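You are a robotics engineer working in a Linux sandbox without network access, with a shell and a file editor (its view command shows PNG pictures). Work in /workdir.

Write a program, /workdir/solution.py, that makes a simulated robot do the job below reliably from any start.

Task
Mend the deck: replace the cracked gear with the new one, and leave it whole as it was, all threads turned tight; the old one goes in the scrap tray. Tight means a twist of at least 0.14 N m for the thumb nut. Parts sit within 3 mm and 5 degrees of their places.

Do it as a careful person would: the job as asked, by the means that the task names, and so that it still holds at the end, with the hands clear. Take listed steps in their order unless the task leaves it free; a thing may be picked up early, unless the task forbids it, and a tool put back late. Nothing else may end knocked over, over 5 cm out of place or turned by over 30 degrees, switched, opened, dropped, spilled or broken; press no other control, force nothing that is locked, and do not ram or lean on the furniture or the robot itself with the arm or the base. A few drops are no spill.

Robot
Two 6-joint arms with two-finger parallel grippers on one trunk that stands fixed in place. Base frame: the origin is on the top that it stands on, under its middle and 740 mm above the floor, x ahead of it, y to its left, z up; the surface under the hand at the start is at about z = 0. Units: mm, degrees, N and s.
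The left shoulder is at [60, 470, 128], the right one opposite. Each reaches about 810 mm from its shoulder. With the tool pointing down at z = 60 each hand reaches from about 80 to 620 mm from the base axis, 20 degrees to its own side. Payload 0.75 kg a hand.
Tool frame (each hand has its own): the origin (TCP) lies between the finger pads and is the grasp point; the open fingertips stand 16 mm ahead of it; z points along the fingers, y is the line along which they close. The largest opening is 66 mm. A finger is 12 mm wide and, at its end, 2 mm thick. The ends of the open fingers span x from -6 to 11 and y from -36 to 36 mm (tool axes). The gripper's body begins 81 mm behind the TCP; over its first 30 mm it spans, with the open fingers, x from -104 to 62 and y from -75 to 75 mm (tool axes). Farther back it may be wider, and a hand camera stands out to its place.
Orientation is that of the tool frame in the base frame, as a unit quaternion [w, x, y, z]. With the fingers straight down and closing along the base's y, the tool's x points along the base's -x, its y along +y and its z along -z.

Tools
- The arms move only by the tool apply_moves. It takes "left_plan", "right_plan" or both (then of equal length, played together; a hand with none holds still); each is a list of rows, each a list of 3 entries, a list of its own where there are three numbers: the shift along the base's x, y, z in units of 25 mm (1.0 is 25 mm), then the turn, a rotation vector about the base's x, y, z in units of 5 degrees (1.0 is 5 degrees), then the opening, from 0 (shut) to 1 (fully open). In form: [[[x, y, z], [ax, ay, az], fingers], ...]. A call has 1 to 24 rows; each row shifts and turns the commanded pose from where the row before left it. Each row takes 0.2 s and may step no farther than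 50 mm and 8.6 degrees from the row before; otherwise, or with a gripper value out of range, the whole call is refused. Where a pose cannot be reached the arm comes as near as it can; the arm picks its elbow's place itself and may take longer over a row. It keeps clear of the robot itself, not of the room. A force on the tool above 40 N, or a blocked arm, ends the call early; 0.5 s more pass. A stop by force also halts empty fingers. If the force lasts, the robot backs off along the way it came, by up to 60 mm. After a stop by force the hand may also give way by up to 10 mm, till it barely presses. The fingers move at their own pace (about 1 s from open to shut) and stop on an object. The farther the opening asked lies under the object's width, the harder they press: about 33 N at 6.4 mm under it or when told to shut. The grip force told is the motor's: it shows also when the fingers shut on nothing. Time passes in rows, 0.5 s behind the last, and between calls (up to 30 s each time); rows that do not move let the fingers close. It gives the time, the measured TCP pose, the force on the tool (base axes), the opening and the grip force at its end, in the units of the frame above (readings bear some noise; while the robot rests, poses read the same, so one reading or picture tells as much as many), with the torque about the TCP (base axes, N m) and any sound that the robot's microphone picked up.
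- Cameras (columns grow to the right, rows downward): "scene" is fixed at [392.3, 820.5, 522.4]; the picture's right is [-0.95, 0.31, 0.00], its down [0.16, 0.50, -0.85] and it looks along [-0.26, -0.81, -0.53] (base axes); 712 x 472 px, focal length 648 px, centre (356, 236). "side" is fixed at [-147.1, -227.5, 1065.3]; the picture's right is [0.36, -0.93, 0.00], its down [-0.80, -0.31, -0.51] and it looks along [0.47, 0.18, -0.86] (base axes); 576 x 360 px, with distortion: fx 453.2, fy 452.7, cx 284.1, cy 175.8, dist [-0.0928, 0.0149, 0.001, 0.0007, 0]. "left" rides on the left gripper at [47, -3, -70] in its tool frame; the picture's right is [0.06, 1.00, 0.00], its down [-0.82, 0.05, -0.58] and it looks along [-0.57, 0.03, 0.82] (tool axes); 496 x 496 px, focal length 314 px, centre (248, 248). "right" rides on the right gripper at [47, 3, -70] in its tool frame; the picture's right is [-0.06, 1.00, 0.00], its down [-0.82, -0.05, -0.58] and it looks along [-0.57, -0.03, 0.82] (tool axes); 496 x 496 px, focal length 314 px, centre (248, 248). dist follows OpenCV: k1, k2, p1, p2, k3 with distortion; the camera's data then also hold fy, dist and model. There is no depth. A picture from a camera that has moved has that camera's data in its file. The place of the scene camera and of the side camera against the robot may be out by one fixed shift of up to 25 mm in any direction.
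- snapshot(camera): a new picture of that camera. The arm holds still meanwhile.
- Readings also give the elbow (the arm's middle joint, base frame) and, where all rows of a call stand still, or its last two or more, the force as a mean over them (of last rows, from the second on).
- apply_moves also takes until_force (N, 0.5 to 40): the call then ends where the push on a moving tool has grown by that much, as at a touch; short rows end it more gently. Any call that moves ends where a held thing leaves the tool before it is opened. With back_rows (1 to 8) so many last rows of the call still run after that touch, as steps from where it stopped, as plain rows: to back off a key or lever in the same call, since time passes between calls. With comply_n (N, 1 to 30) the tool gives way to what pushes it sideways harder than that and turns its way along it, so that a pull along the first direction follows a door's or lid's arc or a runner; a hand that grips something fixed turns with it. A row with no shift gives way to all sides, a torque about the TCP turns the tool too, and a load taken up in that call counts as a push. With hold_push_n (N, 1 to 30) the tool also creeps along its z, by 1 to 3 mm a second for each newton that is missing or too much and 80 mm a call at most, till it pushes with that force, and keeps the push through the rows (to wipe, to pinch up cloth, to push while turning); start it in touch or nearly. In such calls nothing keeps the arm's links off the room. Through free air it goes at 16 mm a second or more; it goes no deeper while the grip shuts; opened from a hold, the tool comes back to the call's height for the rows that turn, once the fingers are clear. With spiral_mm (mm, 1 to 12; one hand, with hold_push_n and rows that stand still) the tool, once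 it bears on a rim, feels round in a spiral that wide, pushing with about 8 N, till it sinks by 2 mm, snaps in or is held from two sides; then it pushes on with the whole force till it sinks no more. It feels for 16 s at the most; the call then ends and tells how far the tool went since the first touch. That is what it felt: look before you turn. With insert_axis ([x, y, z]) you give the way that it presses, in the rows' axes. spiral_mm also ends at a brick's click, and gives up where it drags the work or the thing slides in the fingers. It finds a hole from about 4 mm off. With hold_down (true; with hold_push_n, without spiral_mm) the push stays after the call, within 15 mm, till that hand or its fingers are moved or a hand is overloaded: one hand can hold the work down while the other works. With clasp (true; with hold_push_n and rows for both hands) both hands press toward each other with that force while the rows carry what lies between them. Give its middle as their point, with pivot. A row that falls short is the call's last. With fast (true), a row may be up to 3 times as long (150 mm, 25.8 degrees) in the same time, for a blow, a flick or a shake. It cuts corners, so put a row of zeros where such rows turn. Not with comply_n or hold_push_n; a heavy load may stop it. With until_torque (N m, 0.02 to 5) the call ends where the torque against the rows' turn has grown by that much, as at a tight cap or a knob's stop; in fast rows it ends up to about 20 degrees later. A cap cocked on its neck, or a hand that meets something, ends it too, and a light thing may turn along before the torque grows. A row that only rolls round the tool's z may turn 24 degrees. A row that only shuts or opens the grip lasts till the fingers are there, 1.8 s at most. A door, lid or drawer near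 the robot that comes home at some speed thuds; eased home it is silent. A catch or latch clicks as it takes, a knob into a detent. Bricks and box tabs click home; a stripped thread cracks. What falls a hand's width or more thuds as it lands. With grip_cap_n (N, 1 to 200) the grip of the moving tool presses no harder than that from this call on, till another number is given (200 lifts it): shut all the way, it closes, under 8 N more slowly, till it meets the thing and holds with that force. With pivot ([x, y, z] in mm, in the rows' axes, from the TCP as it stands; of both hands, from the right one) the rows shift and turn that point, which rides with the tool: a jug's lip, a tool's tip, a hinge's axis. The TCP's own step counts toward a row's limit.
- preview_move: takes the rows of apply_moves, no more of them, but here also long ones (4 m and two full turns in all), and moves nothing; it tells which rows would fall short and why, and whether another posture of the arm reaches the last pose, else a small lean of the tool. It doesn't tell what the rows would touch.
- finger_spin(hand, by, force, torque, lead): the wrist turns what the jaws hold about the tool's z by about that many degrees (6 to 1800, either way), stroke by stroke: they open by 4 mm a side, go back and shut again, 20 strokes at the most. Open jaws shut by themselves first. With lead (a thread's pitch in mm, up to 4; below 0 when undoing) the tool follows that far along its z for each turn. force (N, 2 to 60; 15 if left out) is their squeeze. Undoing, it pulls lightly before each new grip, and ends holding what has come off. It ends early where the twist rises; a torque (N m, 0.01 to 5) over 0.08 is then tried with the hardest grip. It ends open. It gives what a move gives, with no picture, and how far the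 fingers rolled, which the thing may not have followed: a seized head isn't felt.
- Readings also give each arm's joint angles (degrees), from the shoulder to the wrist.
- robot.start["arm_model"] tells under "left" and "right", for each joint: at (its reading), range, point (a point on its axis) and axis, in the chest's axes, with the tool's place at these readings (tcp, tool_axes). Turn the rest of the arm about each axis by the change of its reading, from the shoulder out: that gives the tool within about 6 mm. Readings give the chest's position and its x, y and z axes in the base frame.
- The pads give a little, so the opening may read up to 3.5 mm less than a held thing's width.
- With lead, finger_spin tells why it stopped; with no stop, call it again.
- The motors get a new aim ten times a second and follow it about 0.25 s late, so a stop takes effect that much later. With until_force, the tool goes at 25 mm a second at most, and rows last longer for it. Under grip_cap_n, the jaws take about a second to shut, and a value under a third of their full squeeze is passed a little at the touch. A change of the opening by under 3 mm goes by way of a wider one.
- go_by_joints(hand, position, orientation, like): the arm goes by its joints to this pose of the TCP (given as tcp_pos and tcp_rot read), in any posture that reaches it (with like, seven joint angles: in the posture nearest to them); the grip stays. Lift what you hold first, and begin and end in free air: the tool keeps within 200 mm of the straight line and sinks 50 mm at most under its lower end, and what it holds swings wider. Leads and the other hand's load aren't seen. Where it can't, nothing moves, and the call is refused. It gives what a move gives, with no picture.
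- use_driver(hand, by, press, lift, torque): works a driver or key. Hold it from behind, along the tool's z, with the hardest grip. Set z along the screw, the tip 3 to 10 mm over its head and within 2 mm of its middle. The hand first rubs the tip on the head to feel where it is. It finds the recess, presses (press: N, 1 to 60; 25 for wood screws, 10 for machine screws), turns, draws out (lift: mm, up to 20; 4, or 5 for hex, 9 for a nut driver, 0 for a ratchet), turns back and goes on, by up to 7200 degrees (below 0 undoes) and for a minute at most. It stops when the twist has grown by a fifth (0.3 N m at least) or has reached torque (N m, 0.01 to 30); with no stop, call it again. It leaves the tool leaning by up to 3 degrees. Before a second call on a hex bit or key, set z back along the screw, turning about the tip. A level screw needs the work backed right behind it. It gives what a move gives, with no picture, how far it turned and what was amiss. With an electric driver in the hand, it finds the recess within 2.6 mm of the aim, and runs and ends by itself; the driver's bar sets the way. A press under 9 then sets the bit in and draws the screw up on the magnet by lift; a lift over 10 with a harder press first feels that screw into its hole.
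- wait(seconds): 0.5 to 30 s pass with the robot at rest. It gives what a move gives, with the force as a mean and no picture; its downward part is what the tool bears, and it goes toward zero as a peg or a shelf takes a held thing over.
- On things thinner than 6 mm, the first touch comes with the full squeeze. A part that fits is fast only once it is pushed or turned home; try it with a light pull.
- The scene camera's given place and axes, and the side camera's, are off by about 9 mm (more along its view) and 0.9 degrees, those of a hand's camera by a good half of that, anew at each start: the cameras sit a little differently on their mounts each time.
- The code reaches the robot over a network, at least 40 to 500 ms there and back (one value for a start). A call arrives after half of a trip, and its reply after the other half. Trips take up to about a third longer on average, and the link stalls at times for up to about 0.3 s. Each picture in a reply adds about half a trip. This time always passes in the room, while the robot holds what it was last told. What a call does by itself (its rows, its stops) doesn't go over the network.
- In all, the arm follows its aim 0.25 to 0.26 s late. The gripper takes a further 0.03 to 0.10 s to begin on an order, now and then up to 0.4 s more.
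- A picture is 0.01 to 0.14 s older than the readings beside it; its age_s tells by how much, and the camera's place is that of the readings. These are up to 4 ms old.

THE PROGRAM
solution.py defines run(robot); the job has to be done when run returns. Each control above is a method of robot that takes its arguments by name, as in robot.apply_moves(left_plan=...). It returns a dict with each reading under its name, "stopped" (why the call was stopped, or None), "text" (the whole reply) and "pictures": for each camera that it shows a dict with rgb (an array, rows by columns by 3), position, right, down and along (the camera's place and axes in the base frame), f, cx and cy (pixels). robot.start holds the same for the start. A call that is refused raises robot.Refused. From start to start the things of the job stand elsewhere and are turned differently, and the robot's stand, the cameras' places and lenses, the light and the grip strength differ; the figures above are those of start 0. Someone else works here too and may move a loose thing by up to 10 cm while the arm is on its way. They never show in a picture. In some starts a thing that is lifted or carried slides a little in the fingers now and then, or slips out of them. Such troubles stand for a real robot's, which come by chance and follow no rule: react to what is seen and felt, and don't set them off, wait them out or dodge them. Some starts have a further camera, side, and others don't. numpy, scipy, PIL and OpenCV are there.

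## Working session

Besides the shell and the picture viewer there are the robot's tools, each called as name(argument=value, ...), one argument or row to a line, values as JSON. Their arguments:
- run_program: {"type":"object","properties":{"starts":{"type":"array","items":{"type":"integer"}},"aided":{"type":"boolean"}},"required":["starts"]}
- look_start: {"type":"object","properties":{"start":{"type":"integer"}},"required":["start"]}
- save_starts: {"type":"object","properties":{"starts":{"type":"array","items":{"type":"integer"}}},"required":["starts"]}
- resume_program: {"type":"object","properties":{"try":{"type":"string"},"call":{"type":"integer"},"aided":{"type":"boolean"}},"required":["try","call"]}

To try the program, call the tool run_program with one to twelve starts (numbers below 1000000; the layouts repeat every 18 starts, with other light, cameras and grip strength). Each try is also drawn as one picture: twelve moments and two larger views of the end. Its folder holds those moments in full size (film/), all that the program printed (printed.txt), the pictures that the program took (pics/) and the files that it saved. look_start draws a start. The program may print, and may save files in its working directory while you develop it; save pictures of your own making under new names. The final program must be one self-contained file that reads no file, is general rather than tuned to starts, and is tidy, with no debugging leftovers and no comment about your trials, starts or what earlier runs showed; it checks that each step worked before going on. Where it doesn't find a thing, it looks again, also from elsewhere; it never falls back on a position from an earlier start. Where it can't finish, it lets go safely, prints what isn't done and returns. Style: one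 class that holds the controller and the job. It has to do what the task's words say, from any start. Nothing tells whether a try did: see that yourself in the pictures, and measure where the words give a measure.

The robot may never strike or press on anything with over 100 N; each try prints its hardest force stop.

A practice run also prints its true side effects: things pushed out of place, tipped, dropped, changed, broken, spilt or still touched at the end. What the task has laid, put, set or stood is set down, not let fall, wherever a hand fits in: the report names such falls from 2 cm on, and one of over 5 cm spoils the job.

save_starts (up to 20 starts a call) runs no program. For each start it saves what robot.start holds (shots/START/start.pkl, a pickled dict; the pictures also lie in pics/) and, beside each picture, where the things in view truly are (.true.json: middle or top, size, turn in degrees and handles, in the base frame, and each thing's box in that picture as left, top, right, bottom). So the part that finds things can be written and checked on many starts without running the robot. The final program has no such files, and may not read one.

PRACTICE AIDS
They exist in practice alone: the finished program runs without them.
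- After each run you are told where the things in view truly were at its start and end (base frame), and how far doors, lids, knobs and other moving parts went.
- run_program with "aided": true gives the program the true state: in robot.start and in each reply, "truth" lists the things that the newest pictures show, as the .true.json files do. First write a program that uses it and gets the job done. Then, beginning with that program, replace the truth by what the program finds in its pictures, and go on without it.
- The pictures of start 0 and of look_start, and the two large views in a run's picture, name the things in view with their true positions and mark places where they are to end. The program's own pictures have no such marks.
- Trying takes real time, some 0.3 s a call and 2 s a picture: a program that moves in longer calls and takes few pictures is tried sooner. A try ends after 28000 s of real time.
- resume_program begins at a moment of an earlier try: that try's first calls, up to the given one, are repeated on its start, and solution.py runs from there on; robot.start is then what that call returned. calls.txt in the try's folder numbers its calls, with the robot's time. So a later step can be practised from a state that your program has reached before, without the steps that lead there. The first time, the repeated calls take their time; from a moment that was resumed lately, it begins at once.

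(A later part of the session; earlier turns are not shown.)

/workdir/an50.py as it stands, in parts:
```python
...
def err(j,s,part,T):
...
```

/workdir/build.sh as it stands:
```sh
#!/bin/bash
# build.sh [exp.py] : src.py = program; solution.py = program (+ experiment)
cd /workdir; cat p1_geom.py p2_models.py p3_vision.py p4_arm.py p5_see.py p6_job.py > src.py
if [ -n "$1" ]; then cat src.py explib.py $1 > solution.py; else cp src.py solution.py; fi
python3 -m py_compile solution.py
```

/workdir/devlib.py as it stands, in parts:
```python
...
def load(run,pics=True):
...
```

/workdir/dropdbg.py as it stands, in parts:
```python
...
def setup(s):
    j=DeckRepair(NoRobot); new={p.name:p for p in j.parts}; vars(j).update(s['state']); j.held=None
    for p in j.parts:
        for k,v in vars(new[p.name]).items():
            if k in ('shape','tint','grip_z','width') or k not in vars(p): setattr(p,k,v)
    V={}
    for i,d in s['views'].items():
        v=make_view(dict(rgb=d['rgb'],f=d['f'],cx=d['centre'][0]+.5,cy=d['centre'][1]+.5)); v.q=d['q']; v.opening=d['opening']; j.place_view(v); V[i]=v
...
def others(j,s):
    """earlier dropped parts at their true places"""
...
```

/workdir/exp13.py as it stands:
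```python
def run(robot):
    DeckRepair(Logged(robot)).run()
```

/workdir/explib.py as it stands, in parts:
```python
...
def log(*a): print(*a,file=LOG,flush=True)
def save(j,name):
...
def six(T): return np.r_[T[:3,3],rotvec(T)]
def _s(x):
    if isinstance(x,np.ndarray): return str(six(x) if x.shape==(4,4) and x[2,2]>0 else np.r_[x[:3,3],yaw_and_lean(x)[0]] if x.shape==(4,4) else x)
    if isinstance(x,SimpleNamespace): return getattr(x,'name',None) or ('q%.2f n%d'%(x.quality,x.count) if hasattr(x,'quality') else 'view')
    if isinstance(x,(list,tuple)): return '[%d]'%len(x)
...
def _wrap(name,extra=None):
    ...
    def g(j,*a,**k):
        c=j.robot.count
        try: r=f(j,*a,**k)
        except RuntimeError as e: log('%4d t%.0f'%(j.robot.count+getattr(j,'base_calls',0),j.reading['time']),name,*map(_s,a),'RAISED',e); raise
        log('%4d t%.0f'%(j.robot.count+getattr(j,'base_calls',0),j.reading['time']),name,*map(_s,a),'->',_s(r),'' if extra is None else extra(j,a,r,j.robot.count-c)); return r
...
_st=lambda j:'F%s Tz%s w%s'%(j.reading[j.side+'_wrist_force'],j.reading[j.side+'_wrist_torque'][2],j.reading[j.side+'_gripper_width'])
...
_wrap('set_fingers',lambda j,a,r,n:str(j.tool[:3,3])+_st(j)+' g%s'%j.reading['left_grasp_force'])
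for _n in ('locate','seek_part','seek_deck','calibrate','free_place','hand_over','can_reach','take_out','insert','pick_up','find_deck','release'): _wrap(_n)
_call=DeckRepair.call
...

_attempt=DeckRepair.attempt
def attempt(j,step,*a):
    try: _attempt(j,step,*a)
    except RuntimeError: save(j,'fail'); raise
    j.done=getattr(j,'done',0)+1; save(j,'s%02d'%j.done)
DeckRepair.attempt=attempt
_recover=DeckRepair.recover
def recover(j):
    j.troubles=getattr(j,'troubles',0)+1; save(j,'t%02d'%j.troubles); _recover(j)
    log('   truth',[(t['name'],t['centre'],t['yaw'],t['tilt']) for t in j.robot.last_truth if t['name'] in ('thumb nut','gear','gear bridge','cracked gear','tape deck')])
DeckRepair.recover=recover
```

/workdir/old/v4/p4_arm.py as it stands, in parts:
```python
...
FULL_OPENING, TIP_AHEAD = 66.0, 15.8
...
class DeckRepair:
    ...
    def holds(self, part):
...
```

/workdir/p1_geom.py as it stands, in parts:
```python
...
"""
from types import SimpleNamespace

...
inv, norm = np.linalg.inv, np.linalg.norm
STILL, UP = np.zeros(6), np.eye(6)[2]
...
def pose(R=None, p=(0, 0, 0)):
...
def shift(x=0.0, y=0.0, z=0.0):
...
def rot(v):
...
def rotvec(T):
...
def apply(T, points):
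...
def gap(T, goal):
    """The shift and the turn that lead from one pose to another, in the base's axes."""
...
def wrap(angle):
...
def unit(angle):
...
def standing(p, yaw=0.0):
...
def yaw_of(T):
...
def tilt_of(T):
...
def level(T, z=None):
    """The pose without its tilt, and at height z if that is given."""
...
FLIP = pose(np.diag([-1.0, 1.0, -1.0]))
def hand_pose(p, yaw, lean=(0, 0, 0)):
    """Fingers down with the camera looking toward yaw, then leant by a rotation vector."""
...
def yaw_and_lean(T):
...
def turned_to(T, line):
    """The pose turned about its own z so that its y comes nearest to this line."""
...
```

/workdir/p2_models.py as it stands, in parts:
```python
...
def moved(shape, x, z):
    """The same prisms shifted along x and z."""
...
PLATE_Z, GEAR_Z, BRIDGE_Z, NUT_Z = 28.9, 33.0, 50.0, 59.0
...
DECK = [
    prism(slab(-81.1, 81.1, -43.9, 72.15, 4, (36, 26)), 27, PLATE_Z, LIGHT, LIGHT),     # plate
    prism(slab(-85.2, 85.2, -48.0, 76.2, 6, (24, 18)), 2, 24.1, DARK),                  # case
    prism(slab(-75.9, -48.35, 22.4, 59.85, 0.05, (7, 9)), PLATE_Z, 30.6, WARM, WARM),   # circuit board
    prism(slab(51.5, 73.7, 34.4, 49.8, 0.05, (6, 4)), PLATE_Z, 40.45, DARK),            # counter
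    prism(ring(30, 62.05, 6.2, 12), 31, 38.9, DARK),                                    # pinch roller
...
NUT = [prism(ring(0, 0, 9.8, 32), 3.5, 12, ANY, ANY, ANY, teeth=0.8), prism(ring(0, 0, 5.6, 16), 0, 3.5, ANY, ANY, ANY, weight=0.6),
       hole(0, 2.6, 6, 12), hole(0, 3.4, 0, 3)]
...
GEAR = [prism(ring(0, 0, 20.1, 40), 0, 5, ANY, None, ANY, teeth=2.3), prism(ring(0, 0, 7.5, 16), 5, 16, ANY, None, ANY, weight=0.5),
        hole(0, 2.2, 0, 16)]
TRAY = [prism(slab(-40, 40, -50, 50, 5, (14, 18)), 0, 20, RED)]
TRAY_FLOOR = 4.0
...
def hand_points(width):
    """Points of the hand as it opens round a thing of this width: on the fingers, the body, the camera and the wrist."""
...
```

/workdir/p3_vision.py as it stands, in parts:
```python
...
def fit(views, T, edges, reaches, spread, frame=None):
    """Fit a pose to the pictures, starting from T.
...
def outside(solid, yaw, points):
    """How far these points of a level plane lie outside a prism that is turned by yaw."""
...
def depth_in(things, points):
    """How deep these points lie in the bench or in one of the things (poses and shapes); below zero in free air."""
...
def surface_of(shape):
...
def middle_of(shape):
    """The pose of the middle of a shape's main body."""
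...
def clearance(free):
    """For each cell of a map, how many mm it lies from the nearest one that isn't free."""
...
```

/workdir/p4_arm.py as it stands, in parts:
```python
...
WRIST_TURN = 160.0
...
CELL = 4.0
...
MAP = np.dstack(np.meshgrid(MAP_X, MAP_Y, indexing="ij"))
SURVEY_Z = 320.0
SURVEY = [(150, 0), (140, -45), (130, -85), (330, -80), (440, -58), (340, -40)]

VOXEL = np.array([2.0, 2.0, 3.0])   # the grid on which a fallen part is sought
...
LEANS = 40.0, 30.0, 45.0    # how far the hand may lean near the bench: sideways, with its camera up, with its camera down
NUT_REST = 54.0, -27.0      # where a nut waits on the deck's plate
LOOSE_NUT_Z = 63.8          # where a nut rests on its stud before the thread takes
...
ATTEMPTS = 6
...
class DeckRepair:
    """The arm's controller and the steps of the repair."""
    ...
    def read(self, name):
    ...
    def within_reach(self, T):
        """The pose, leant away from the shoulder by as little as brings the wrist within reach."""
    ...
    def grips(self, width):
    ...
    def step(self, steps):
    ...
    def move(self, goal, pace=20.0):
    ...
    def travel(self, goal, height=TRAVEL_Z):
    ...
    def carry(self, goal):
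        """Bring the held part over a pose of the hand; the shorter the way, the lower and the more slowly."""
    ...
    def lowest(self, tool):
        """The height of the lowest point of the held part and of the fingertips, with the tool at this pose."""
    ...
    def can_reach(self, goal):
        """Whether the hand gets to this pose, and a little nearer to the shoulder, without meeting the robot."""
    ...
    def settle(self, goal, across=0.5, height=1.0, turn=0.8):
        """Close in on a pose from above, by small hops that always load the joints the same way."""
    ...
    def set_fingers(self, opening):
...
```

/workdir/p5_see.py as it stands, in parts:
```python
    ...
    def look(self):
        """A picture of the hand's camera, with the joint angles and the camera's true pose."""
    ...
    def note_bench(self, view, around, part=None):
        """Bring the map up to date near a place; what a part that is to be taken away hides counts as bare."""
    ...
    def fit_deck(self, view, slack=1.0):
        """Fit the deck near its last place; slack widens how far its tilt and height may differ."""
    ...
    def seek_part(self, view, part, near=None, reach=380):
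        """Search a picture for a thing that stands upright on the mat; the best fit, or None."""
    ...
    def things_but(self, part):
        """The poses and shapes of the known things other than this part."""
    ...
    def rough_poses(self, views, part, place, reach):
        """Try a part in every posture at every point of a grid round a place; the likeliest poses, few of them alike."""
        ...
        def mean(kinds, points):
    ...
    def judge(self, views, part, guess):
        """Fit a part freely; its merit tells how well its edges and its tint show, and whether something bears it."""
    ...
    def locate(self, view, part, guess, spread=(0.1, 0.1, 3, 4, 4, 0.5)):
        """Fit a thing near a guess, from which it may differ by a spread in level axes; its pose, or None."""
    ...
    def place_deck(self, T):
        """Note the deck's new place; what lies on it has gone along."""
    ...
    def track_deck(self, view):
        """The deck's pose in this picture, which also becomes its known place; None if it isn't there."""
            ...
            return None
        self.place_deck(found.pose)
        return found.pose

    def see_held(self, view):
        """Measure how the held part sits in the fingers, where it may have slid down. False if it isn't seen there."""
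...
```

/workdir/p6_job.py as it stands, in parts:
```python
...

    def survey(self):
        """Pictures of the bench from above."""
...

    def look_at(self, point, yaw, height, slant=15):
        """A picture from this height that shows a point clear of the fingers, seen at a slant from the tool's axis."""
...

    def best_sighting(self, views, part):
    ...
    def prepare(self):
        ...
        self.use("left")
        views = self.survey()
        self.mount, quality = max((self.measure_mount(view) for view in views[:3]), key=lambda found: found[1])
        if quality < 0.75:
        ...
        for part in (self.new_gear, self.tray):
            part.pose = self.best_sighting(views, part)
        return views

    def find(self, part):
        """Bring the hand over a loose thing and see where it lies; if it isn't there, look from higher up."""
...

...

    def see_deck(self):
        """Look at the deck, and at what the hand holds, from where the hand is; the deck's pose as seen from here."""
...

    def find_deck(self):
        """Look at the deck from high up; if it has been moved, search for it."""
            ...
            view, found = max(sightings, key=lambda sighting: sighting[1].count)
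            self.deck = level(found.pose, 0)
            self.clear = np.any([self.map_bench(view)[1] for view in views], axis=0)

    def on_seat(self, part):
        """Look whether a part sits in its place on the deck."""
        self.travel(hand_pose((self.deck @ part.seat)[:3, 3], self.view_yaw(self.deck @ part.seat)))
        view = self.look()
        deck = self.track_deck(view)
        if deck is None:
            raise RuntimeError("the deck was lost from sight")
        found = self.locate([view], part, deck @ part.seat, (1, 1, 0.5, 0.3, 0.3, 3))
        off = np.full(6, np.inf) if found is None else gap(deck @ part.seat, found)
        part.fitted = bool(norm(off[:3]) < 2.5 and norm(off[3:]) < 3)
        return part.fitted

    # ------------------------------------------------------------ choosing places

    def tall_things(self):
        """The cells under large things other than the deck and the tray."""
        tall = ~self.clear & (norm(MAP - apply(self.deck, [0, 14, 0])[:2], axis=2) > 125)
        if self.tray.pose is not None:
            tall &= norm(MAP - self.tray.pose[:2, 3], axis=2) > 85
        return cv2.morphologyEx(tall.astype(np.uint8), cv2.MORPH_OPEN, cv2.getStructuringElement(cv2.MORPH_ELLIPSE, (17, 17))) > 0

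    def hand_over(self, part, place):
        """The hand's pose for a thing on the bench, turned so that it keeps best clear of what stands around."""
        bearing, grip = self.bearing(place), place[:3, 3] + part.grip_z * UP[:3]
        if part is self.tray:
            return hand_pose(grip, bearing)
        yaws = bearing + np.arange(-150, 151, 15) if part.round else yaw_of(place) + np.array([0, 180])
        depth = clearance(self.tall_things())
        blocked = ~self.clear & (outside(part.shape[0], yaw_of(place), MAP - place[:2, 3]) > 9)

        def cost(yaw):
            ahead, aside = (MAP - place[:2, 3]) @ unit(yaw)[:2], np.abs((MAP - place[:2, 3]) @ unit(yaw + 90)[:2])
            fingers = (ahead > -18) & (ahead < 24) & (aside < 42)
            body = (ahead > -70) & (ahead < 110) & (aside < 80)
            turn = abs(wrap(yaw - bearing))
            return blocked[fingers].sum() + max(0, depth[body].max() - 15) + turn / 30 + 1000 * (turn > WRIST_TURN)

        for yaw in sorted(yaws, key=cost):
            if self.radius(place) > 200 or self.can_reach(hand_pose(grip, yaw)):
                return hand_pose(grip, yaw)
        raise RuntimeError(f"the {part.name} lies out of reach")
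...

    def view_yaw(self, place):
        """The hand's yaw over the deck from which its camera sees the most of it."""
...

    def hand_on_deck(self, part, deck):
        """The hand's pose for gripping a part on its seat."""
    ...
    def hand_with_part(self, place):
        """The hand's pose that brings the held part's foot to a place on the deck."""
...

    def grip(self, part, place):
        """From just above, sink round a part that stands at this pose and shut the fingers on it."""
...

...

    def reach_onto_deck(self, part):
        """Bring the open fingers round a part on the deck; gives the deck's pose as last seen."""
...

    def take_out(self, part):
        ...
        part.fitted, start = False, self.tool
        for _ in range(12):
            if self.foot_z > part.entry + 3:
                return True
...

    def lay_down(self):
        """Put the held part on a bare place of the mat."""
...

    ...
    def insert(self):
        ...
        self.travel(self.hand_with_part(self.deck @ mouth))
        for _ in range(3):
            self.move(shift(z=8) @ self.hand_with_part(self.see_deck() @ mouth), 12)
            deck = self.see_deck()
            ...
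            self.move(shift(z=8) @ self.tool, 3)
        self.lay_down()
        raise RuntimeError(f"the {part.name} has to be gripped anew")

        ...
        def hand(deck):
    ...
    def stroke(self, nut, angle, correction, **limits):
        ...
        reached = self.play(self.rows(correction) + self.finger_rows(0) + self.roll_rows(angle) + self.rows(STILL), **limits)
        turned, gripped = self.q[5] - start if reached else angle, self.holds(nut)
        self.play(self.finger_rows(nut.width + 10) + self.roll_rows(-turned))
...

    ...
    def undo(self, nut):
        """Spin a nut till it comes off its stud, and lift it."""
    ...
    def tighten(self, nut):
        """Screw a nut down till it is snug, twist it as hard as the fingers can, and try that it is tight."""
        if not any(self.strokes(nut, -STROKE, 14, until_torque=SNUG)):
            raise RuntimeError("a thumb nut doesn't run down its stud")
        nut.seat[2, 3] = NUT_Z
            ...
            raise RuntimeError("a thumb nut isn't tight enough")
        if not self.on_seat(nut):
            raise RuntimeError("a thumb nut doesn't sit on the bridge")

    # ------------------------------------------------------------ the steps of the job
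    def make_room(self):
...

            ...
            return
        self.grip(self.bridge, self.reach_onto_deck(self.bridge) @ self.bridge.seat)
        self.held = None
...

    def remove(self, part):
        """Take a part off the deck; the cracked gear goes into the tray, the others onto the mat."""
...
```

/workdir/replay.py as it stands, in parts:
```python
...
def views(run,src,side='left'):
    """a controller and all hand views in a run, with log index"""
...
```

View /workdir/start0/pics/000_side.png

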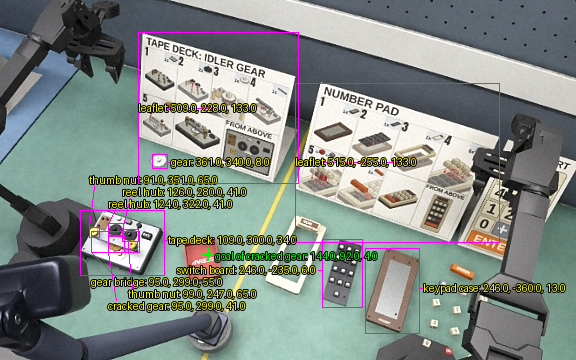

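View /workdir/start0/pics/000_scene.png

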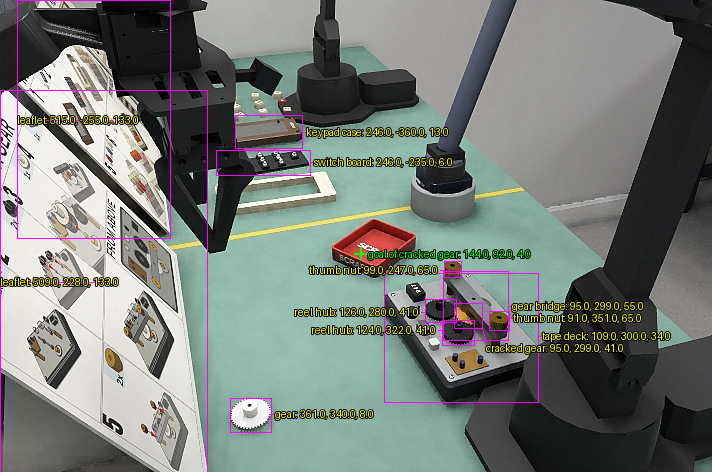

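```bash
cd /workdir && python3 - <<'E'
def sub(f,a,b,n=1):
    s=open(f).read(); assert s.count(a)>=1,(f,a); open(f,'w').write(s.replace(a,b) if n==0 else s.replace(a,b,n))
def cut(f,a,b,new):
    s=open(f).read(); i=s.index(a); k=s.index(b,i) if b else len(s); open(f,'w').write(s[:i]+new+s[k:])
f='p6_job.py'
sub('p4_arm.py','SURVEY = [(150, 0), (140, -45), (130, -85), (330, -80), (440, -58), (340, -40)]','SURVEY = [(150, 0), (140, -45), (130, -85), (330, -80), (440, -58), (340, -40)]\nWIDE_SURVEY = [(160, 40)] + SURVEY')
cut(f,'    def survey(self','    def look_at','''    def survey(self, places=WIDE_SURVEY):
        """Pictures of the bench from above."""
        views, self.opening = [], FULL_OPENING
        for radius, bearing in places:
            self.travel(hand_pose(self.shoulder + radius * unit(bearing), bearing), SURVEY_Z)
            views.append(self.look())
        return views

''')
sub(f,'def look_at(self, point, yaw, height, slant=15):','def look_at(self, point, yaw, height=200, slant=18):')
sub(f,'''        views = self.survey()
        self.mount,''','''        views = self.survey(SURVEY)
        self.mount,''')
sub(f,'''            part.pose = self.best_sighting(views, part)
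        return views
''','''            part.pose = self.best_sighting(views, part)
''')
cut(f,'    def find(self, part)','    def see_deck','''    def confirm(self, part):
        """Bring the hand over a loose thing and see whether it stands at its last place, or on the mat nearby."""
        for _ in range(3):
            last = part.pose
            if part is self.tray:
                self.carry(hand_pose(last[:3, 3], self.bearing(last)))
            else:
                self.opening = part.width + 18
                self.travel(self.best_hold(part).tool)
            view = self.look()
            found = self.seek_part(view, part, last, 150)
            found = found.pose if found else self.locate(view, part, last)
            if found is None:
                break
            moved_by = norm(found[:2, 3] - last[:2, 3])
            part.pose = level(found, last[2, 3] if moved_by < 5 else None)
            self.note_bench(view, part.pose, None if part is self.tray else part)
            if moved_by < 20:
                return True
        part.pose, part.leads = None, [last[:3, 3]]
        return False

    def hunt(self, part, place, reach):
        """Look at a place from four sides and search the pictures for a part in any posture; the best fit."""
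        views, self.opening, bearing = [], FULL_OPENING, self.bearing(shift(*place))
        for turn in np.array([-135, -45, 45, 135]) * (1 if self.q[5] < 0 else -1):
            view = self.look_at(np.r_[place[:2], 15], bearing + turn)
            deck = self.fit_deck(view, 3)
            if deck.quality > 0.6 and deck.count > 60:
                view.camera = self.deck @ inv(deck.pose) @ view.camera
            views.append(view)
        found = max((self.judge(views, part, guess) for guess in self.rough_poses(views, part, place, reach)), key=lambda found: found.merit)
        found.views = views
        return found

    def likely_places(self, part):
        """Where to hunt for a part: where it was lost, at the deck, wherever the bench shows its like, and in the tray."""
        yield from part.leads
        yield apply(self.deck, [0, 14, 0])
        spots = sorted((spot for view in self.survey() for spot in self.spots(view, part)[:3]), key=lambda spot: -spot[0])
        yield from (T[:3, 3] for _, T in spots[:10] if 90 < self.radius(T) < 720)
        if self.tray.pose is not None:
            yield self.tray.pose[:3, 3]

    def search(self, part):
        """Find a part that has fallen or has been moved."""
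        best, searched = None, []
        for place in self.likely_places(part):
            if any(norm((place - other)[:2]) < 40 for other in searched):
                continue
            searched.append(place)
            found = self.hunt(part, place, 90)
            if found.merit > 0.25 and (found.merit < 0.6 or norm((found.pose[:3, 3] - place)[:2]) > 55):
                found = self.hunt(part, found.pose[:3, 3], 24)
            if best is None or found.merit > best.merit:
                best = found
            if best.merit > 0.45:
                break
        if best.merit < 0.3:
            raise RuntimeError(f"the {part.name} wasn't found")
        part.pose = level(best.pose) if tilt_of(best.pose) < 5 else best.pose
        for view in best.views[:1]:
            self.note_bench(view, part.pose, part)

    def find(self, part):
        if part.pose is None or not self.confirm(part):
            self.search(part)

''')
sub(f,'''            self.deck = level(found.pose, 0)
            self.clear = np.any''','''            self.place_deck(found.pose)
            self.clear = np.any''')
cut(f,'    def on_seat(self','    def view_yaw','''    def on_seat(self, part):
        """Look whether a part sits in its place on the deck; a nut may be anywhere along its stud."""
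        self.travel(hand_pose((self.deck @ part.seat)[:3, 3], self.view_yaw(self.deck @ part.seat)))
        view = self.look()
        deck = self.track_deck(view)
        if deck is None:
            raise RuntimeError("the deck was lost from sight")
        found = self.locate(view, part, deck @ part.seat, (1, 1, 0.5, 0.3, 0.3, 3))
        off = np.full(6, np.inf) if found is None else gap(deck @ part.seat, found)
        if part.shape is NUT and 2.5 < abs(off[2]) < 7:
            z = np.clip(part.seat[2, 3] + off[2], NUT_Z, LOOSE_NUT_Z)
            part.seat[2, 3], off[2] = z, off[2] + part.seat[2, 3] - z
        part.fitted = bool(norm(off[:3]) < 2.5 and norm(off[3:]) < 3)
        if part.fitted:
            part.pose, part.leads = None, []
        return part.fitted

    # ------------------------------------------------------------ choosing places and holds

    def heights(self):
        """A guess at the height of what isn't bare mat, the deck and the tray left out: what is wide may be tall."""
        taken = ~self.clear
        for T, shape in [(self.deck, DECK[1])] + [(self.tray.pose, TRAY[0])] * (self.tray.pose is not None):
            taken &= outside(shape, yaw_of(T), MAP - T[:2, 3]) > 16
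        wide = cv2.morphologyEx(taken.astype(np.uint8), cv2.MORPH_OPEN, cv2.getStructuringElement(cv2.MORPH_ELLIPSE, (17, 17)))
        return np.maximum(26.0 * (clearance(~taken) < 10), 20 * wide + 5 * clearance(wide))

    def easiest(self, part, options):
        """Of some poses of the hand, each with a cost, the cheapest one within reach when what the hand would meet is added."""
        things, heights = self.things_but(part) + [(part.pose, part.shape)] * (part.pose is not None), self.heights()
        best, reachable = None, {}
        for option in sorted(options, key=lambda option: option.cost):
            if best and option.cost >= best.cost:
                break
            own = hand_points(option.width)
            points, body = apply(option.tool, own), own[:, 2] < -60
            cells = np.clip(np.round((points[:, :2] - MAP[0, 0]) / CELL).astype(int), 0, np.array(heights.shape) - 1)
            under = np.maximum(heights[tuple(cells.T)] - np.maximum(points[:, 2], 0), 0)
            overlap = depth_in(things, points) + np.minimum(0.5 + 0.08 * (TIP_AHEAD - own[:, 2]), 8)
            option.cost += 20 * max(0, overlap.max()) + 5 * np.minimum(under, 20).mean() + under[body].max() / 3
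            if best is None or option.cost < best.cost:
                posture = tuple(np.round(option.tool[:3, :3].ravel() * 3))
                if posture not in reachable:
                    reachable[posture] = (self.radius(option.tool) > 200 and option.tool[2, 2] < -0.96) or self.can_reach(option.tool)
                best = option if reachable[posture] else best
        if best is None:
            raise RuntimeError(f"the hand doesn't reach the place of the {part.name}")
        return best

    def turn_cost(self, tool, yaw):
        """The cost of a hand's pose for turning away from the best yaw, or past the wrist's stop."""
        own = yaw_and_lean(tool)[0]
        return abs(wrap(own - yaw)) / 30 + 1000 * (abs(wrap(own - self.bearing(tool))) > WRIST_TURN)

    def righting(self, part, in_hand):
        """The hand's lean, in its own axes, that brings a part nearest to upright, and the tilt that is left then."""
        up = in_hand[:3, 2] * (1 if part.round or in_hand[2, 2] < 0 else -1)
        axis = np.cross(up, [0, 0, -1])
        tilt = np.degrees(np.arctan2(norm(axis), -up[2]))
        lean = axis * tilt / max(norm(axis), 1e-9)
        lean /= max(1, abs(lean[0]) / LEANS[0], lean[1] / LEANS[1], -lean[1] / LEANS[2])
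        return lean, tilt - norm(lean)

    def best_hold(self, part):
        """How to grip a part where it lies: deep, clear of other things, and so that it can be set down upright."""
        lying = turned_to(part.pose, np.cross(UP[:3], part.pose[:3, 2])) if part.round else part.pose
        yaw = self.view_yaw(lying) if lying[2, 3] > PLATE_Z - 5 else self.bearing(lying)
        options = []
        for (k, (middle, width, depth)), turn in product(enumerate(part.holds), range(0, 360, 15 if part.round else 180)):
            frame = lying @ middle @ standing([0, 0, 0], turn)
            line = frame[:3, 1]
            if abs(line[2]) > 0.55:
                continue
            ahead = np.cross(line, -UP[:3]) / norm(line[:2])
            down = np.c_[ahead, line, np.cross(ahead, line)]
            aligned = np.degrees(np.arctan2(-lying[:3, 2] @ ahead, -lying[:3, 2] @ down[:, 2]))
            for lean in (np.clip(aligned, -30, 30), -30, -15, 0, 15, 30):
                tool = self.within_reach(pose(down @ rot([0, lean, 0]), (frame @ shift(z=part.grip_z - middle[2, 3]))[:3, 3]))
                tool[:3, 3] = frame[:3, 3]
                righting, tilt = self.righting(part, inv(tool) @ lying)
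                cost = 4 * k + abs(lean) / 10 + self.turn_cost(tool, yaw) + (0 if part is self.old_gear else norm(righting) / 8 + tilt)
                for less, back in product((0, 1, 2.5, 4, 5.5), (0, 2.5, 5)):
                    options.append(SimpleNamespace(tool=tool @ shift(-back, 0, depth - less - TIP_AHEAD), width=width,
                                                   cost=cost + 2 * less + back / 2))
        return self.easiest(part, options)

    def resting(self, tool, place):
        """The hand's pose, shifted so that the held part is centred on a place and reaches down to it."""
        for _ in range(3):
            tool = self.within_reach(tool)
            middle = tool @ self.in_hand @ middle_of(self.held.shape)
            tool = shift(*place[:3, 3] - [*middle[:2, 3], self.lowest(tool)]) @ tool
        return tool

    def best_laying(self, place, yaw):
        """The hand's pose that sets the held part down at a place, as nearly upright as the things around allow."""
        righting = self.righting(self.held, self.in_hand)[0]
        options = []
        for turn, part_way in product(range(-180, 180, 15), (1, 0.8, 0)):
            tool = self.resting(hand_pose(place[:3, 3], yaw + turn) @ pose(rot(part_way * righting)), place)
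            cost = self.turn_cost(tool, yaw) + (1 - part_way) * norm(righting) * (0.05 if self.held is self.old_gear else 2)
            options.append(SimpleNamespace(tool=tool, width=self.width, cost=cost))
        return self.easiest(self.held, options).tool

    def free_place(self, part):
        """A bare place on the mat near the deck, with room for the hand."""
        radius = norm(MAP - self.shoulder[:2], axis=2)
        room = np.minimum(clearance(self.clear) - (0 if part.round else 35), 52)
        merit = (room + np.minimum(clearance(self.heights() <= 26), 110) / 3 - norm(MAP - self.deck[:2, 3], axis=2) / 25
                 - np.maximum(np.abs(radius - 350) - 130, 0))
        cell = np.unravel_index(merit.argmax(), merit.shape)
        if room[cell] < 32:
            raise RuntimeError(f"there is no room to lay the {part.name} down")
        return shift(*MAP[cell])

''')
cut(f,'    def grip(self, part','    def reach_onto_deck','''    def grip(self, part, place, goal, width):
        """From just above, sink to the goal, round a part that lies at this place, and shut the fingers on it."""
        self.step([(goal[2, 3] - self.tool[2, 3]) / 2 * UP] * 2)
        self.set_fingers(0)
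        if not self.grips(width):
            raise RuntimeError(f"the fingers missed the {part.name}")
        self.held, self.width = part, width
        self.in_hand = inv(self.tool) @ (turned_to(place, self.tool[:3, 1]) if part.round else place)
        self.in_hand[1, 3] -= (self.in_hand @ middle_of(part.shape))[1, 3]

    def release(self):
        self.held = None
        self.set_fingers(self.width + 10)

    def pick_up(self, part):
        """Take up a loose part as it lies."""
        self.find(part)
        hold = self.best_hold(part)
        goal, place = hold.tool, part.pose
        part.pose, part.leads, self.opening = None, [place[:3, 3]], hold.width + 14
        self.travel(goal @ shift(z=-40))
        for distance in (40, 8):
            self.move(goal @ shift(z=-distance))
            found = self.locate(self.look(), part, place)
            if found is None and tilt_of(place) < 15 and distance > 20:
                raise RuntimeError(f"the {part.name} was lost from sight")
            if found is not None:
                goal, place = found @ inv(place) @ goal, found
        self.settle(shift(z=4) @ goal, 1.0, 1.5, 1.5)
        self.grip(part, place, goal, hold.width)
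        self.move(shift(z=15) @ self.tool, 5)

    def fetch(self, part):
        """Take up a loose part so that it hangs upright in the fingers, turning it and laying it down as often as that needs."""
        for _ in range(ATTEMPTS):
            self.pick_up(part)
            if self.width == part.width and tilt_of(FLIP @ self.in_hand) < 12 and abs(self.in_hand[0, 3]) < 10:
                return
            self.lay_down()
        raise RuntimeError(f"the {part.name} couldn't be stood up")

''')
cut(f,'    def reach_onto_deck','        for _ in range(12):\n            if self.foot_z','''    def grip_on_deck(self, part):
        """Grip a part on its seat."""
        self.opening = part.width + 11
        self.travel(self.hand_on_deck(part, self.deck))
        self.move(shift(z=max(8, 62 - part.seat[2, 3])) @ self.hand_on_deck(part, self.see_deck()))
        deck = self.see_deck()
        goal = self.hand_on_deck(part, deck)
        self.move(shift(z=5) @ goal, 8)
        self.settle(shift(z=3) @ goal, 0.7, 1.5)
        self.grip(part, deck @ part.seat, goal, part.width)

    def take_out(self, part):
        """Draw a part straight up off its pin. False if it is held fast."""
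        self.grip_on_deck(part)
        part.fitted, start = False, self.tool
''')
cut(f,'    def lay_down(self','        for _ in range(3):\n            self.move(shift(z=8) @ self.hand_with','''    def set_down(self, goal, place):
        """From above, lower the held part to a place till it is borne there, let go and draw the fingers back."""
        part, goal = self.held, self.resting(goal, place)
        self.move(shift(z=14) @ goal, 12)
        self.move(goal, 4)
        for _ in range(3):
            if self.push < 4:
                self.step([-1.5 * UP, -1.5 * UP, STILL])
        lying = self.tool @ self.in_hand
        part.leads = [(lying @ middle_of(part.shape))[:3, 3]]
        if tilt_of(lying) < 35:
            part.pose = standing([*part.leads[0][:2], self.lowest(self.tool)], yaw_of(lying))
        self.clear &= outside(part.shape[0], yaw_of(lying), MAP - part.leads[0][:2]) > 4
        self.release()
        self.move(self.tool @ shift(z=-20), 10)

    def lay_down(self):
        """Put the held part on a bare place of the mat."""
        part = self.held
        for _ in range(4):
            place = self.free_place(part)
            goal = self.best_laying(place, self.bearing(place))
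            self.carry(goal)
            view = self.look()
            self.see_held(view)
            self.note_bench(view, place)
            if self.clear[outside(part.shape[0], yaw_of(goal @ self.in_hand), MAP - place[:2, 3]) < 20].all():
                break
        self.set_down(goal, place)

    def rest_on_plate(self):
        """Put the held nut on the deck's plate beside its stud, or on the mat if something lies there."""
        nut, rest = self.held, shift(np.sign(self.held.seat[0, 3]) * NUT_REST[0], NUT_REST[1], PLATE_Z)
        if depth_in(self.things_but(nut), apply(self.deck @ rest, surface_of(NUT))).max() > 1:
            return self.lay_down()
        goal = self.best_laying(self.deck @ rest, self.view_yaw(self.deck @ rest))
        self.carry(goal)
        self.set_down(goal, self.see_deck() @ rest)

    def insert(self):
        """Put the held part on its pin and let it down to its seat."""
        part = self.held
        mouth = shift(part.seat[0, 3], 0, part.entry)
        self.carry(self.hand_with_part(self.deck @ mouth))
''')
sub(f,'''        self.lay_down()
        raise RuntimeError(f"the {part.name} has to be gripped anew")''','''        raise RuntimeError(f"the {part.name} doesn't go on its pin")''')
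sub(f,'self.holds(nut)','self.grips(nut.width)')
sub(f,'''            raise RuntimeError("a thumb nut doesn't run down its stud")''','''            self.on_seat(nut)
            self.undo(nut)
            raise RuntimeError("a thumb nut doesn't run down its stud")''')
sub(f,'''        if not self.on_seat(nut):
            raise RuntimeError("a thumb nut doesn't sit on the bridge")''','''        if not self.on_seat(nut) or nut.seat[2, 3] > NUT_Z:
            raise RuntimeError("a thumb nut doesn't sit on the bridge")''')
sub(f,'self.grip(self.bridge, self.reach_onto_deck(self.bridge) @ self.bridge.seat)','self.grip_on_deck(self.bridge)')
cut(f,'    def remove(self',None,'''    def is_on(self, part):
        """Whether a part is on its seat; after a trouble, look."""
        return self.on_seat(part) if self.troubled else part.fitted

    def take(self, part):
        """Take a part off the deck, or from where it has fallen. True if it came from its seat."""
        if not self.is_on(part):
            self.pick_up(part)
            return False
        if part.shape is NUT:
            self.undo(part)
        elif not self.take_out(part):
            raise RuntimeError(f"the {part.name} doesn't come off")
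        return True

    def remove(self, part):
        """Take a part off the deck and put it by."""
        if self.take(part) and part.shape is NUT:
            self.rest_on_plate()
        else:
            self.lay_down()

    def scrap(self):
        """Lay the cracked gear in the tray, and look that it lies there."""
        gear, tray = self.old_gear, self.tray
        if tray.pose is None:
            tray.pose = self.best_sighting(self.survey(), tray)
        if tray.pose is None:
            raise RuntimeError("the scrap tray wasn't found")
        self.take(gear)
        if not self.confirm(tray):
            raise RuntimeError("the scrap tray isn't where it was")
        self.see_held(self.look())
        floor = tray.pose @ shift(z=TRAY_FLOOR)
        goal = self.best_laying(floor, self.bearing(floor))
        self.carry(goal)
        self.set_down(goal, floor)
        self.find(gear)
        middle = (inv(tray.pose) @ gear.pose @ middle_of(GEAR))[:3, 3]
        if outside(TRAY[0], 0, middle[:2]) > -12 or middle[2] > 24:
            raise RuntimeError("the cracked gear doesn't lie in the tray")

    def install(self, part):
        """Put a part on the deck and look that it sits there; a nut is then turned tight."""
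        if not self.is_on(part):
            self.fetch(part)
            self.insert()
            if not self.on_seat(part):
                raise RuntimeError(f"the {part.name} doesn't sit in its place")
        if part.shape is NUT:
            self.tighten(part)

    def get_clear(self):
        """Raise the hand out of what it is at, and empty it."""
        if not self.held:
            self.set_fingers(self.read("gripper_width") + 10)
        self.move(shift(z=15) @ self.tool, 5)
        if self.held:
            self.lay_down()

    def attempt(self, step, *arguments):
        """Do a step; after a trouble, get clear, see where the deck is and try again. False if it can't be done."""
        for k in range(ATTEMPTS):
            self.troubled = k > 0
            try:
                if self.troubled:
                    self.get_clear()
                    if self.deck is not None:
                        self.find_deck()
                step(*arguments)
                return True
            except (RuntimeError, self.robot.Refused) as trouble:
                print(f"Trouble: {trouble}.")
        return False

    def withdraw(self):
        """Leave the hand empty and high over the bench."""
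        for _ in range(3):
            try:
                self.get_clear()
                return self.travel(self.tool, 200)
            except (RuntimeError, self.robot.Refused) as trouble:
                print(f"Trouble: {trouble}.")

    def run(self):
        first, second = self.nuts
        steps = [("finding the things", self.prepare), ("making room", self.make_room),
                 ("taking the first nut off", self.remove, first), ("taking the second nut off", self.remove, second),
                 ("taking the bridge off", self.remove, self.bridge), ("scrapping the cracked gear", self.scrap),
                 ("fitting the new gear", self.install, self.new_gear), ("fitting the bridge", self.install, self.bridge),
                 ("screwing the first nut on", self.install, first), ("screwing the second nut on", self.install, second)]
        undone = []
        for k, (name, step, *arguments) in enumerate(steps):
            if self.attempt(step, *arguments):
                continue
            undone.append(name)
            if step != self.scrap or self.old_gear.fitted or self.held:
                undone += [name for name, *_ in steps[k + 1:]]
                break
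        self.withdraw()
        print(f"Not done: {', '.join(undone)}." if undone else "The deck is mended.")


def run(robot):
    DeckRepair(robot).run()
''')
sub('p1_geom.py','from types import SimpleNamespace','from itertools import product\nfrom types import SimpleNamespace')

# dev wrappers
s=open('explib.py').read()
s=s.replace("if k in ('shape','tint','grip_z','width') or","if k in ('shape','tint','grip_z','width','holds') or")
s=s.replace("'free_place','hand_over','can_reach','take_out','insert','pick_up','find_deck','release'): _wrap(_n)","""'free_place','can_reach','take_out','insert','pick_up','find_deck','release','confirm','set_down','carry'): _wrap(_n)
_truth=lambda j,p:[(t['name'],t.get('centre'),t['yaw'],t['tilt']) for t in j.robot.last_truth if t['name']=={'bridge':'gear bridge','new gear':'gear'}.get(p.name,p.name)]
_wrap('hunt',lambda j,a,r,n:'merit %.2f at %s tilt %.0f %s'%(r.merit,(r.pose@shift(z=max(x.z1 for x in a[0].shape)/2))[:3,3],tilt_of(r.pose),_truth(j,a[0])))
_wrap('easiest',lambda j,a,r,n:'cost %.1f w %.1f at %s yaw %.0f lean %s'%(r.cost,r.width,r.tool[:3,3],yaw_and_lean(r.tool)[0],rotvec(inv(hand_pose([0,0,0],yaw_and_lean(r.tool)[0]))@r.tool)))
_wrap('grip',lambda j,a,r,n:'%s %s'%(six(FLIP@j.in_hand),_st(j)))""")
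s=s.replace("('q%.2f n%d'%(x.quality,x.count) if hasattr(x,'quality') else 'view')","('q%.2f n%d'%(x.quality,x.count) if hasattr(x,'quality') else 'ns')")
s=s.replace("if x.shape==(4,4) and x[2,2]>0 else","if x.shape==(4,4) and x[2,2]>-.3 else")
s=s.replace("except RuntimeError as e: log('%4d t%.0f'%(j.robot.count+getattr(j,'base_calls',0),j.reading['time']),name,*map(_s,a),'RAISED',e); raise","except RuntimeError as e: log('%4d t%.0f'%(j.robot.count+getattr(j,'base_calls',0),j.reading['time']),name,'RAISED',e); raise")
i=s.index('_attempt=DeckRepair.attempt')
s=s[:i]+'''_attempt=DeckRepair.attempt
def attempt(j,step,*a):
    if not _attempt(j,step,*a): save(j,'fail'); return False
    j.done=getattr(j,'done',0)+1; save(j,'s%02d'%j.done); return True
DeckRepair.attempt=attempt
_recover=DeckRepair.get_clear
def get_clear(j):
    j.troubles=getattr(j,'troubles',0)+1; save(j,'t%02d'%j.troubles); _recover(j)
DeckRepair.get_clear=get_clear
'''
open('explib.py','w').write(s)
s=open('dropdbg.py').read().replace("('shape','tint','grip_z','width')","('shape','tint','grip_z','width','holds')"); open('dropdbg.py','w').write(s)
E
./build.sh exp13.py && cat > an55.py <<'E'
from an50 import *
res={**pickle.load(open('rough0.pkl','rb')),**pickle.load(open('rough1.pkl','rb'))}
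np.set_printoptions(precision=0,suppress=True)
DeckRepair.can_reach=lambda j,g:True
lean=lambda T:rotvec(inv(hand_pose([0,0,0],yaw_and_lean(T)[0]))@T)
for s in S:
    if (s['name'],'H') not in res: continue
    j,part,H,C=setup(s); others(j,s)
    F=[f for f in res[s['name'],'H']+res[s['name'],'C'] if f.err[0]<6 and abs(f.err[1])<16]
    if not F: continue
    T=max(F,key=lambda f:f.quality).pose; part.pose=level(T) if tilt_of(T)<5 else T; j.note_bench(H[0],T,part)
    t=time.time(); h=j.best_hold(part); dt=time.time()-t
    j.held,j.width=part,h.width; j.in_hand=inv(h.tool)@(turned_to(part.pose,h.tool[:3,1]) if part.round else part.pose); z=T[2,3]; part.pose=None
    pl=j.free_place(part); t=time.time(); g=j.best_laying(pl,j.bearing(pl))
    print(s['name'],'tilt %3d z%3d'%(tilt_of(T),z),'cost %5.1f w %4.1f'%(h.cost,h.width),'lean',lean(h.tool),'mid',(j.in_hand@middle_of(part.shape))[:3,3],'-> lean',lean(g),'tilt %.0f'%tilt_of(g@j.in_hand),'%.1f %.1f s'%(dt,time.time()-t))
E
python3 an55.py
```

```text
18_1 tilt   0 z 29 cost   0.1 w 18.8 lean [0. 0. 0.] mid [-0.  0.  9.] -> lean [0. 0. 0.] tilt 0 0.2 0.3 s
18_2 tilt 179 z 40 cost 122.6 w 18.8 lean [ 0. 30. -0.] mid [ 0.  0. 13.] -> lean [ -0. -45.  -0.] tilt 104 1.5 0.3 s
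18_5 tilt 153 z 14 cost 115.5 w 39.5 lean [-7. 15.  0.] mid [ 0. -0. 10.] -> lean [  0. -45.  -0.] tilt 94 4.0 0.3 s
19_1 tilt 179 z 41 cost 125.6 w 18.8 lean [ 1. 30. -0.] mid [ 0.  0. 13.] -> lean [ -0. -45.  -0.] tilt 104 1.6 0.3 s
20_1 tilt 179 z 41 cost 126.7 w 18.8 lean [-0. 30.  0.] mid [ 0. -0. 13.] -> lean [  0. -45.  -0.] tilt 105 2.0 0.3 s
20_2 tilt 179 z 41 cost 124.5 w 18.8 lean [ 0. 30. -0.] mid [-0.  0. 13.] -> lean [ -0. -45.  -0.] tilt 106 1.6 0.3 s
20_3 tilt   0 z  0 cost   0.7 w 17.3 lean [0. 0. 0.] mid [-0. -0. 12.] -> lean [ 0.  0. -0.] tilt 0 0.1 0.3 s
20_4 tilt 153 z 16 cost   5.1 w 39.5 lean [ 7.  0. -0.] mid [ 0. -0. 10.] -> lean [ 0. 30.  0.] tilt 124 1.1 0.3 s
20_5 tilt 132 z 46 cost  75.0 w 39.5 lean [12. 30.  0.] mid [ 0.  0. 10.] -> lean [ -0. -45.   0.] tilt 59 0.3 0.3 s
21_1 tilt 176 z 40 cost 129.7 w 18.8 lean [ 3. 30. -0.] mid [-0.  0. 14.] -> lean [  0. -45.   0.] tilt 105 2.6 0.2 s
21_5 tilt  22 z 35 cost   2.2 w 13.7 lean [-20.   0.  -0.] mid [-2.  0. 19.] -> lean [ 0. 12.  0.] tilt 0 0.2 0.3 s
22_1 tilt   3 z 29 cost   6.1 w 18.8 lean [  0. -15.   0.] mid [ 5. -0.  9.] -> lean [ -0. -15.  -0.] tilt 0 1.2 0.3 s
22_2 tilt   1 z 29 cost  16.3 w 18.8 lean [  0. -30.   0.] mid [ 3. -0. 13.] -> lean [  0. -30.  -0.] tilt 0 7.5 0.2 s
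22_3 tilt   3 z  0 cost   8.0 w 17.3 lean [  0. -15.   0.] mid [ 5.  0. 13.] -> lean [ -0. -15.  -0.] tilt 0 0.2 0.3 s
22_5 tilt 138 z 16 cost  98.5 w 39.5 lean [10. 15. -0.] mid [ 0.  0. 10.] -> lean [ -0. -45.  -0.] tilt 79 3.4 0.3 s
23_1 tilt 136 z 45 cost 103.4 w 18.8 lean [21. 29.  0.] mid [ 2. -0. 14.] -> lean [ -0. -45.  -0.] tilt 65 3.3 0.2 s
23_3 tilt   2 z 41 cost   2.8 w 17.3 lean [0. 0. 0.] mid [ 0.  0. 12.] -> lean [0. 0. 0.] tilt 0 0.1 0.3 s
23_4 tilt   3 z 49 cost   0.2 w 13.7 lean [0. 0. 0.] mid [ 0. -0. 19.] -> lean [0. 0. 0.] tilt 0 0.2 0.3 s
23_5 tilt   0 z -1 cost   0.1 w 13.7 lean [ 0.  0. -0.] mid [ 0.  0. 19.] -> lean [0. 0. 0.] tilt 0 0.2 0.3 s
25_1 tilt  92 z 39 cost 142.0 w 18.8 lean [31. 27.  0.] mid [3. 0. 9.] -> lean [ -0. -45.   0.] tilt 17 4.4 0.3 s
25_3 tilt   0 z 29 cost  16.0 w 17.3 lean [ -0. -30.  -0.] mid [ 3. -0. 14.] -> lean [ -0. -30.  -0.] tilt 0 0.5 0.3 s
25_4 tilt 158 z 47 cost  16.7 w 39.5 lean [ -0. -30.   0.] mid [-0. -0. 14.] -> lean [ 0. 30.  0.] tilt 142 15.4 0.3 s
25_5 tilt   1 z 29 cost   0.1 w 13.7 lean [ 0.  0. -0.] mid [ 0.  0. 19.] -> lean [0. 0. 0.] tilt 0 0.2 0.4 s
26_1 tilt   1 z 29 cost   0.1 w 18.8 lean [ 0.  0. -0.] mid [0. 0. 9.] -> lean [0. 0. 0.] tilt 0 0.1 0.3 s
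26_2 tilt 179 z 41 cost 125.0 w 18.8 lean [-0. 30. -0.] mid [-0.  0. 13.] -> lean [  0. -45.   0.] tilt 105 1.7 0.3 s
26_3 tilt  22 z 22 cost   3.8 w 17.3 lean [ -2. -22.  -0.] mid [ 0. -0. 12.] -> lean [0. 0. 0.] tilt 0 0.1 0.4 s
26_4 tilt 173 z 45 cost   5.8 w 39.5 lean [-2. -0.  0.] mid [-0. -0. 10.] -> lean [-0. 24. -0.] tilt 150 1.9 0.4 s
26_5 tilt 175 z 45 cost 119.3 w 39.5 lean [-4. 30.  0.] mid [ 5.  0. 10.] -> lean [  0. -45.  -0.] tilt 103 1.9 0.6 s
28_2 tilt   1 z 29 cost   0.0 w 18.8 lean [0. 0. 0.] mid [0. 0. 9.] -> lean [ 0.  0. -0.] tilt 0 0.1 0.3 s
28_5 tilt 179 z 15 cost 117.3 w 39.5 lean [-0. 30. -0.] mid [-0.  0. 10.] -> lean [ -0. -45.  -0.] tilt 104 0.7 0.4 s
29_1 tilt 179 z 41 cost 125.2 w 18.8 lean [ 1. 30. -0.] mid [-0.  0. 13.] -> lean [ -0. -45.  -0.] tilt 105 1.9 0.3 s
29_2 tilt  90 z 39 cost  52.3 w 18.8 lean [ -0. -30.  -0.] mid [ 5.  0. 10.] -> lean [-0. 30. -0.] tilt 31 0.8 0.2 s
29_5 tilt 174 z 46 cost 115.9 w 39.5 lean [-4. 30.  0.] mid [ 0. -0. 10.] -> lean [  0. -45.   0.] tilt 101 0.6 0.3 s
32_1 tilt 179 z 40 cost 125.7 w 18.8 lean [ 1. 30. -0.] mid [ 0. -0. 13.] -> lean [ -0. -45.   0.] tilt 105 1.9 0.3 s
32_2 tilt 178 z 11 cost 125.1 w 18.8 lean [-1. 30.  0.] mid [-0. -0. 14.] -> lean [  0. -45.   0.] tilt 104 1.9 0.3 s
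32_5 tilt  13 z 44 cost   0.9 w 13.7 lean [-12.   7.   0.] mid [-0.  0. 19.] -> lean [0. 0. 0.] tilt 0 0.2 0.3 s
34_1 tilt   1 z 29 cost   0.1 w 18.8 lean [0. 0. 0.] mid [0. 0. 9.] -> lean [0. 0. 0.] tilt 0 0.1 0.4 s
34_5 tilt  14 z 34 cost   1.1 w 13.7 lean [-11. -11.  -0.] mid [ 0. -0. 19.] -> lean [0. 0. 0.] tilt 0 0.2 0.3 s
```

```bash
cd /workdir && python3 - <<'E'
def sub(f,a,b,n=1):
    s=open(f).read(); assert s.count(a)>=1,(f,a); open(f,'w').write(s.replace(a,b) if n==0 else s.replace(a,b,n))
f='p6_job.py'
sub(f,'''        things, heights = self.things_but(part) + [(part.pose, part.shape)] * (part.pose is not None), self.heights()
        best, reachable = None, {}
''','''        things, heights, lift = self.things_but(part), self.heights(), np.eye(4)
        if part.pose is not None:
            lift = shift(z=np.clip(depth_in(things, apply(part.pose, surface_of(part.shape))).max(), 0, 3))
            things.append((lift @ part.pose, part.shape))
        best, reachable = None, {}
''')
sub(f,"points, body = apply(option.tool, own)","points, body = apply(lift @ option.tool, own)")
sub(f,'''        righting = self.righting(self.held, self.in_hand)[0]
        options = []
''','''        (righting, tilt), options = self.righting(self.held, self.in_hand), []
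        if self.held is self.old_gear and tilt > 20:
            righting = np.zeros(3)
''')
sub(f,"(0.05 if self.held is self.old_gear else 2)","(0.2 if self.held is self.old_gear else 2)")
E
./build.sh exp13.py
```

```text
(no output)
```

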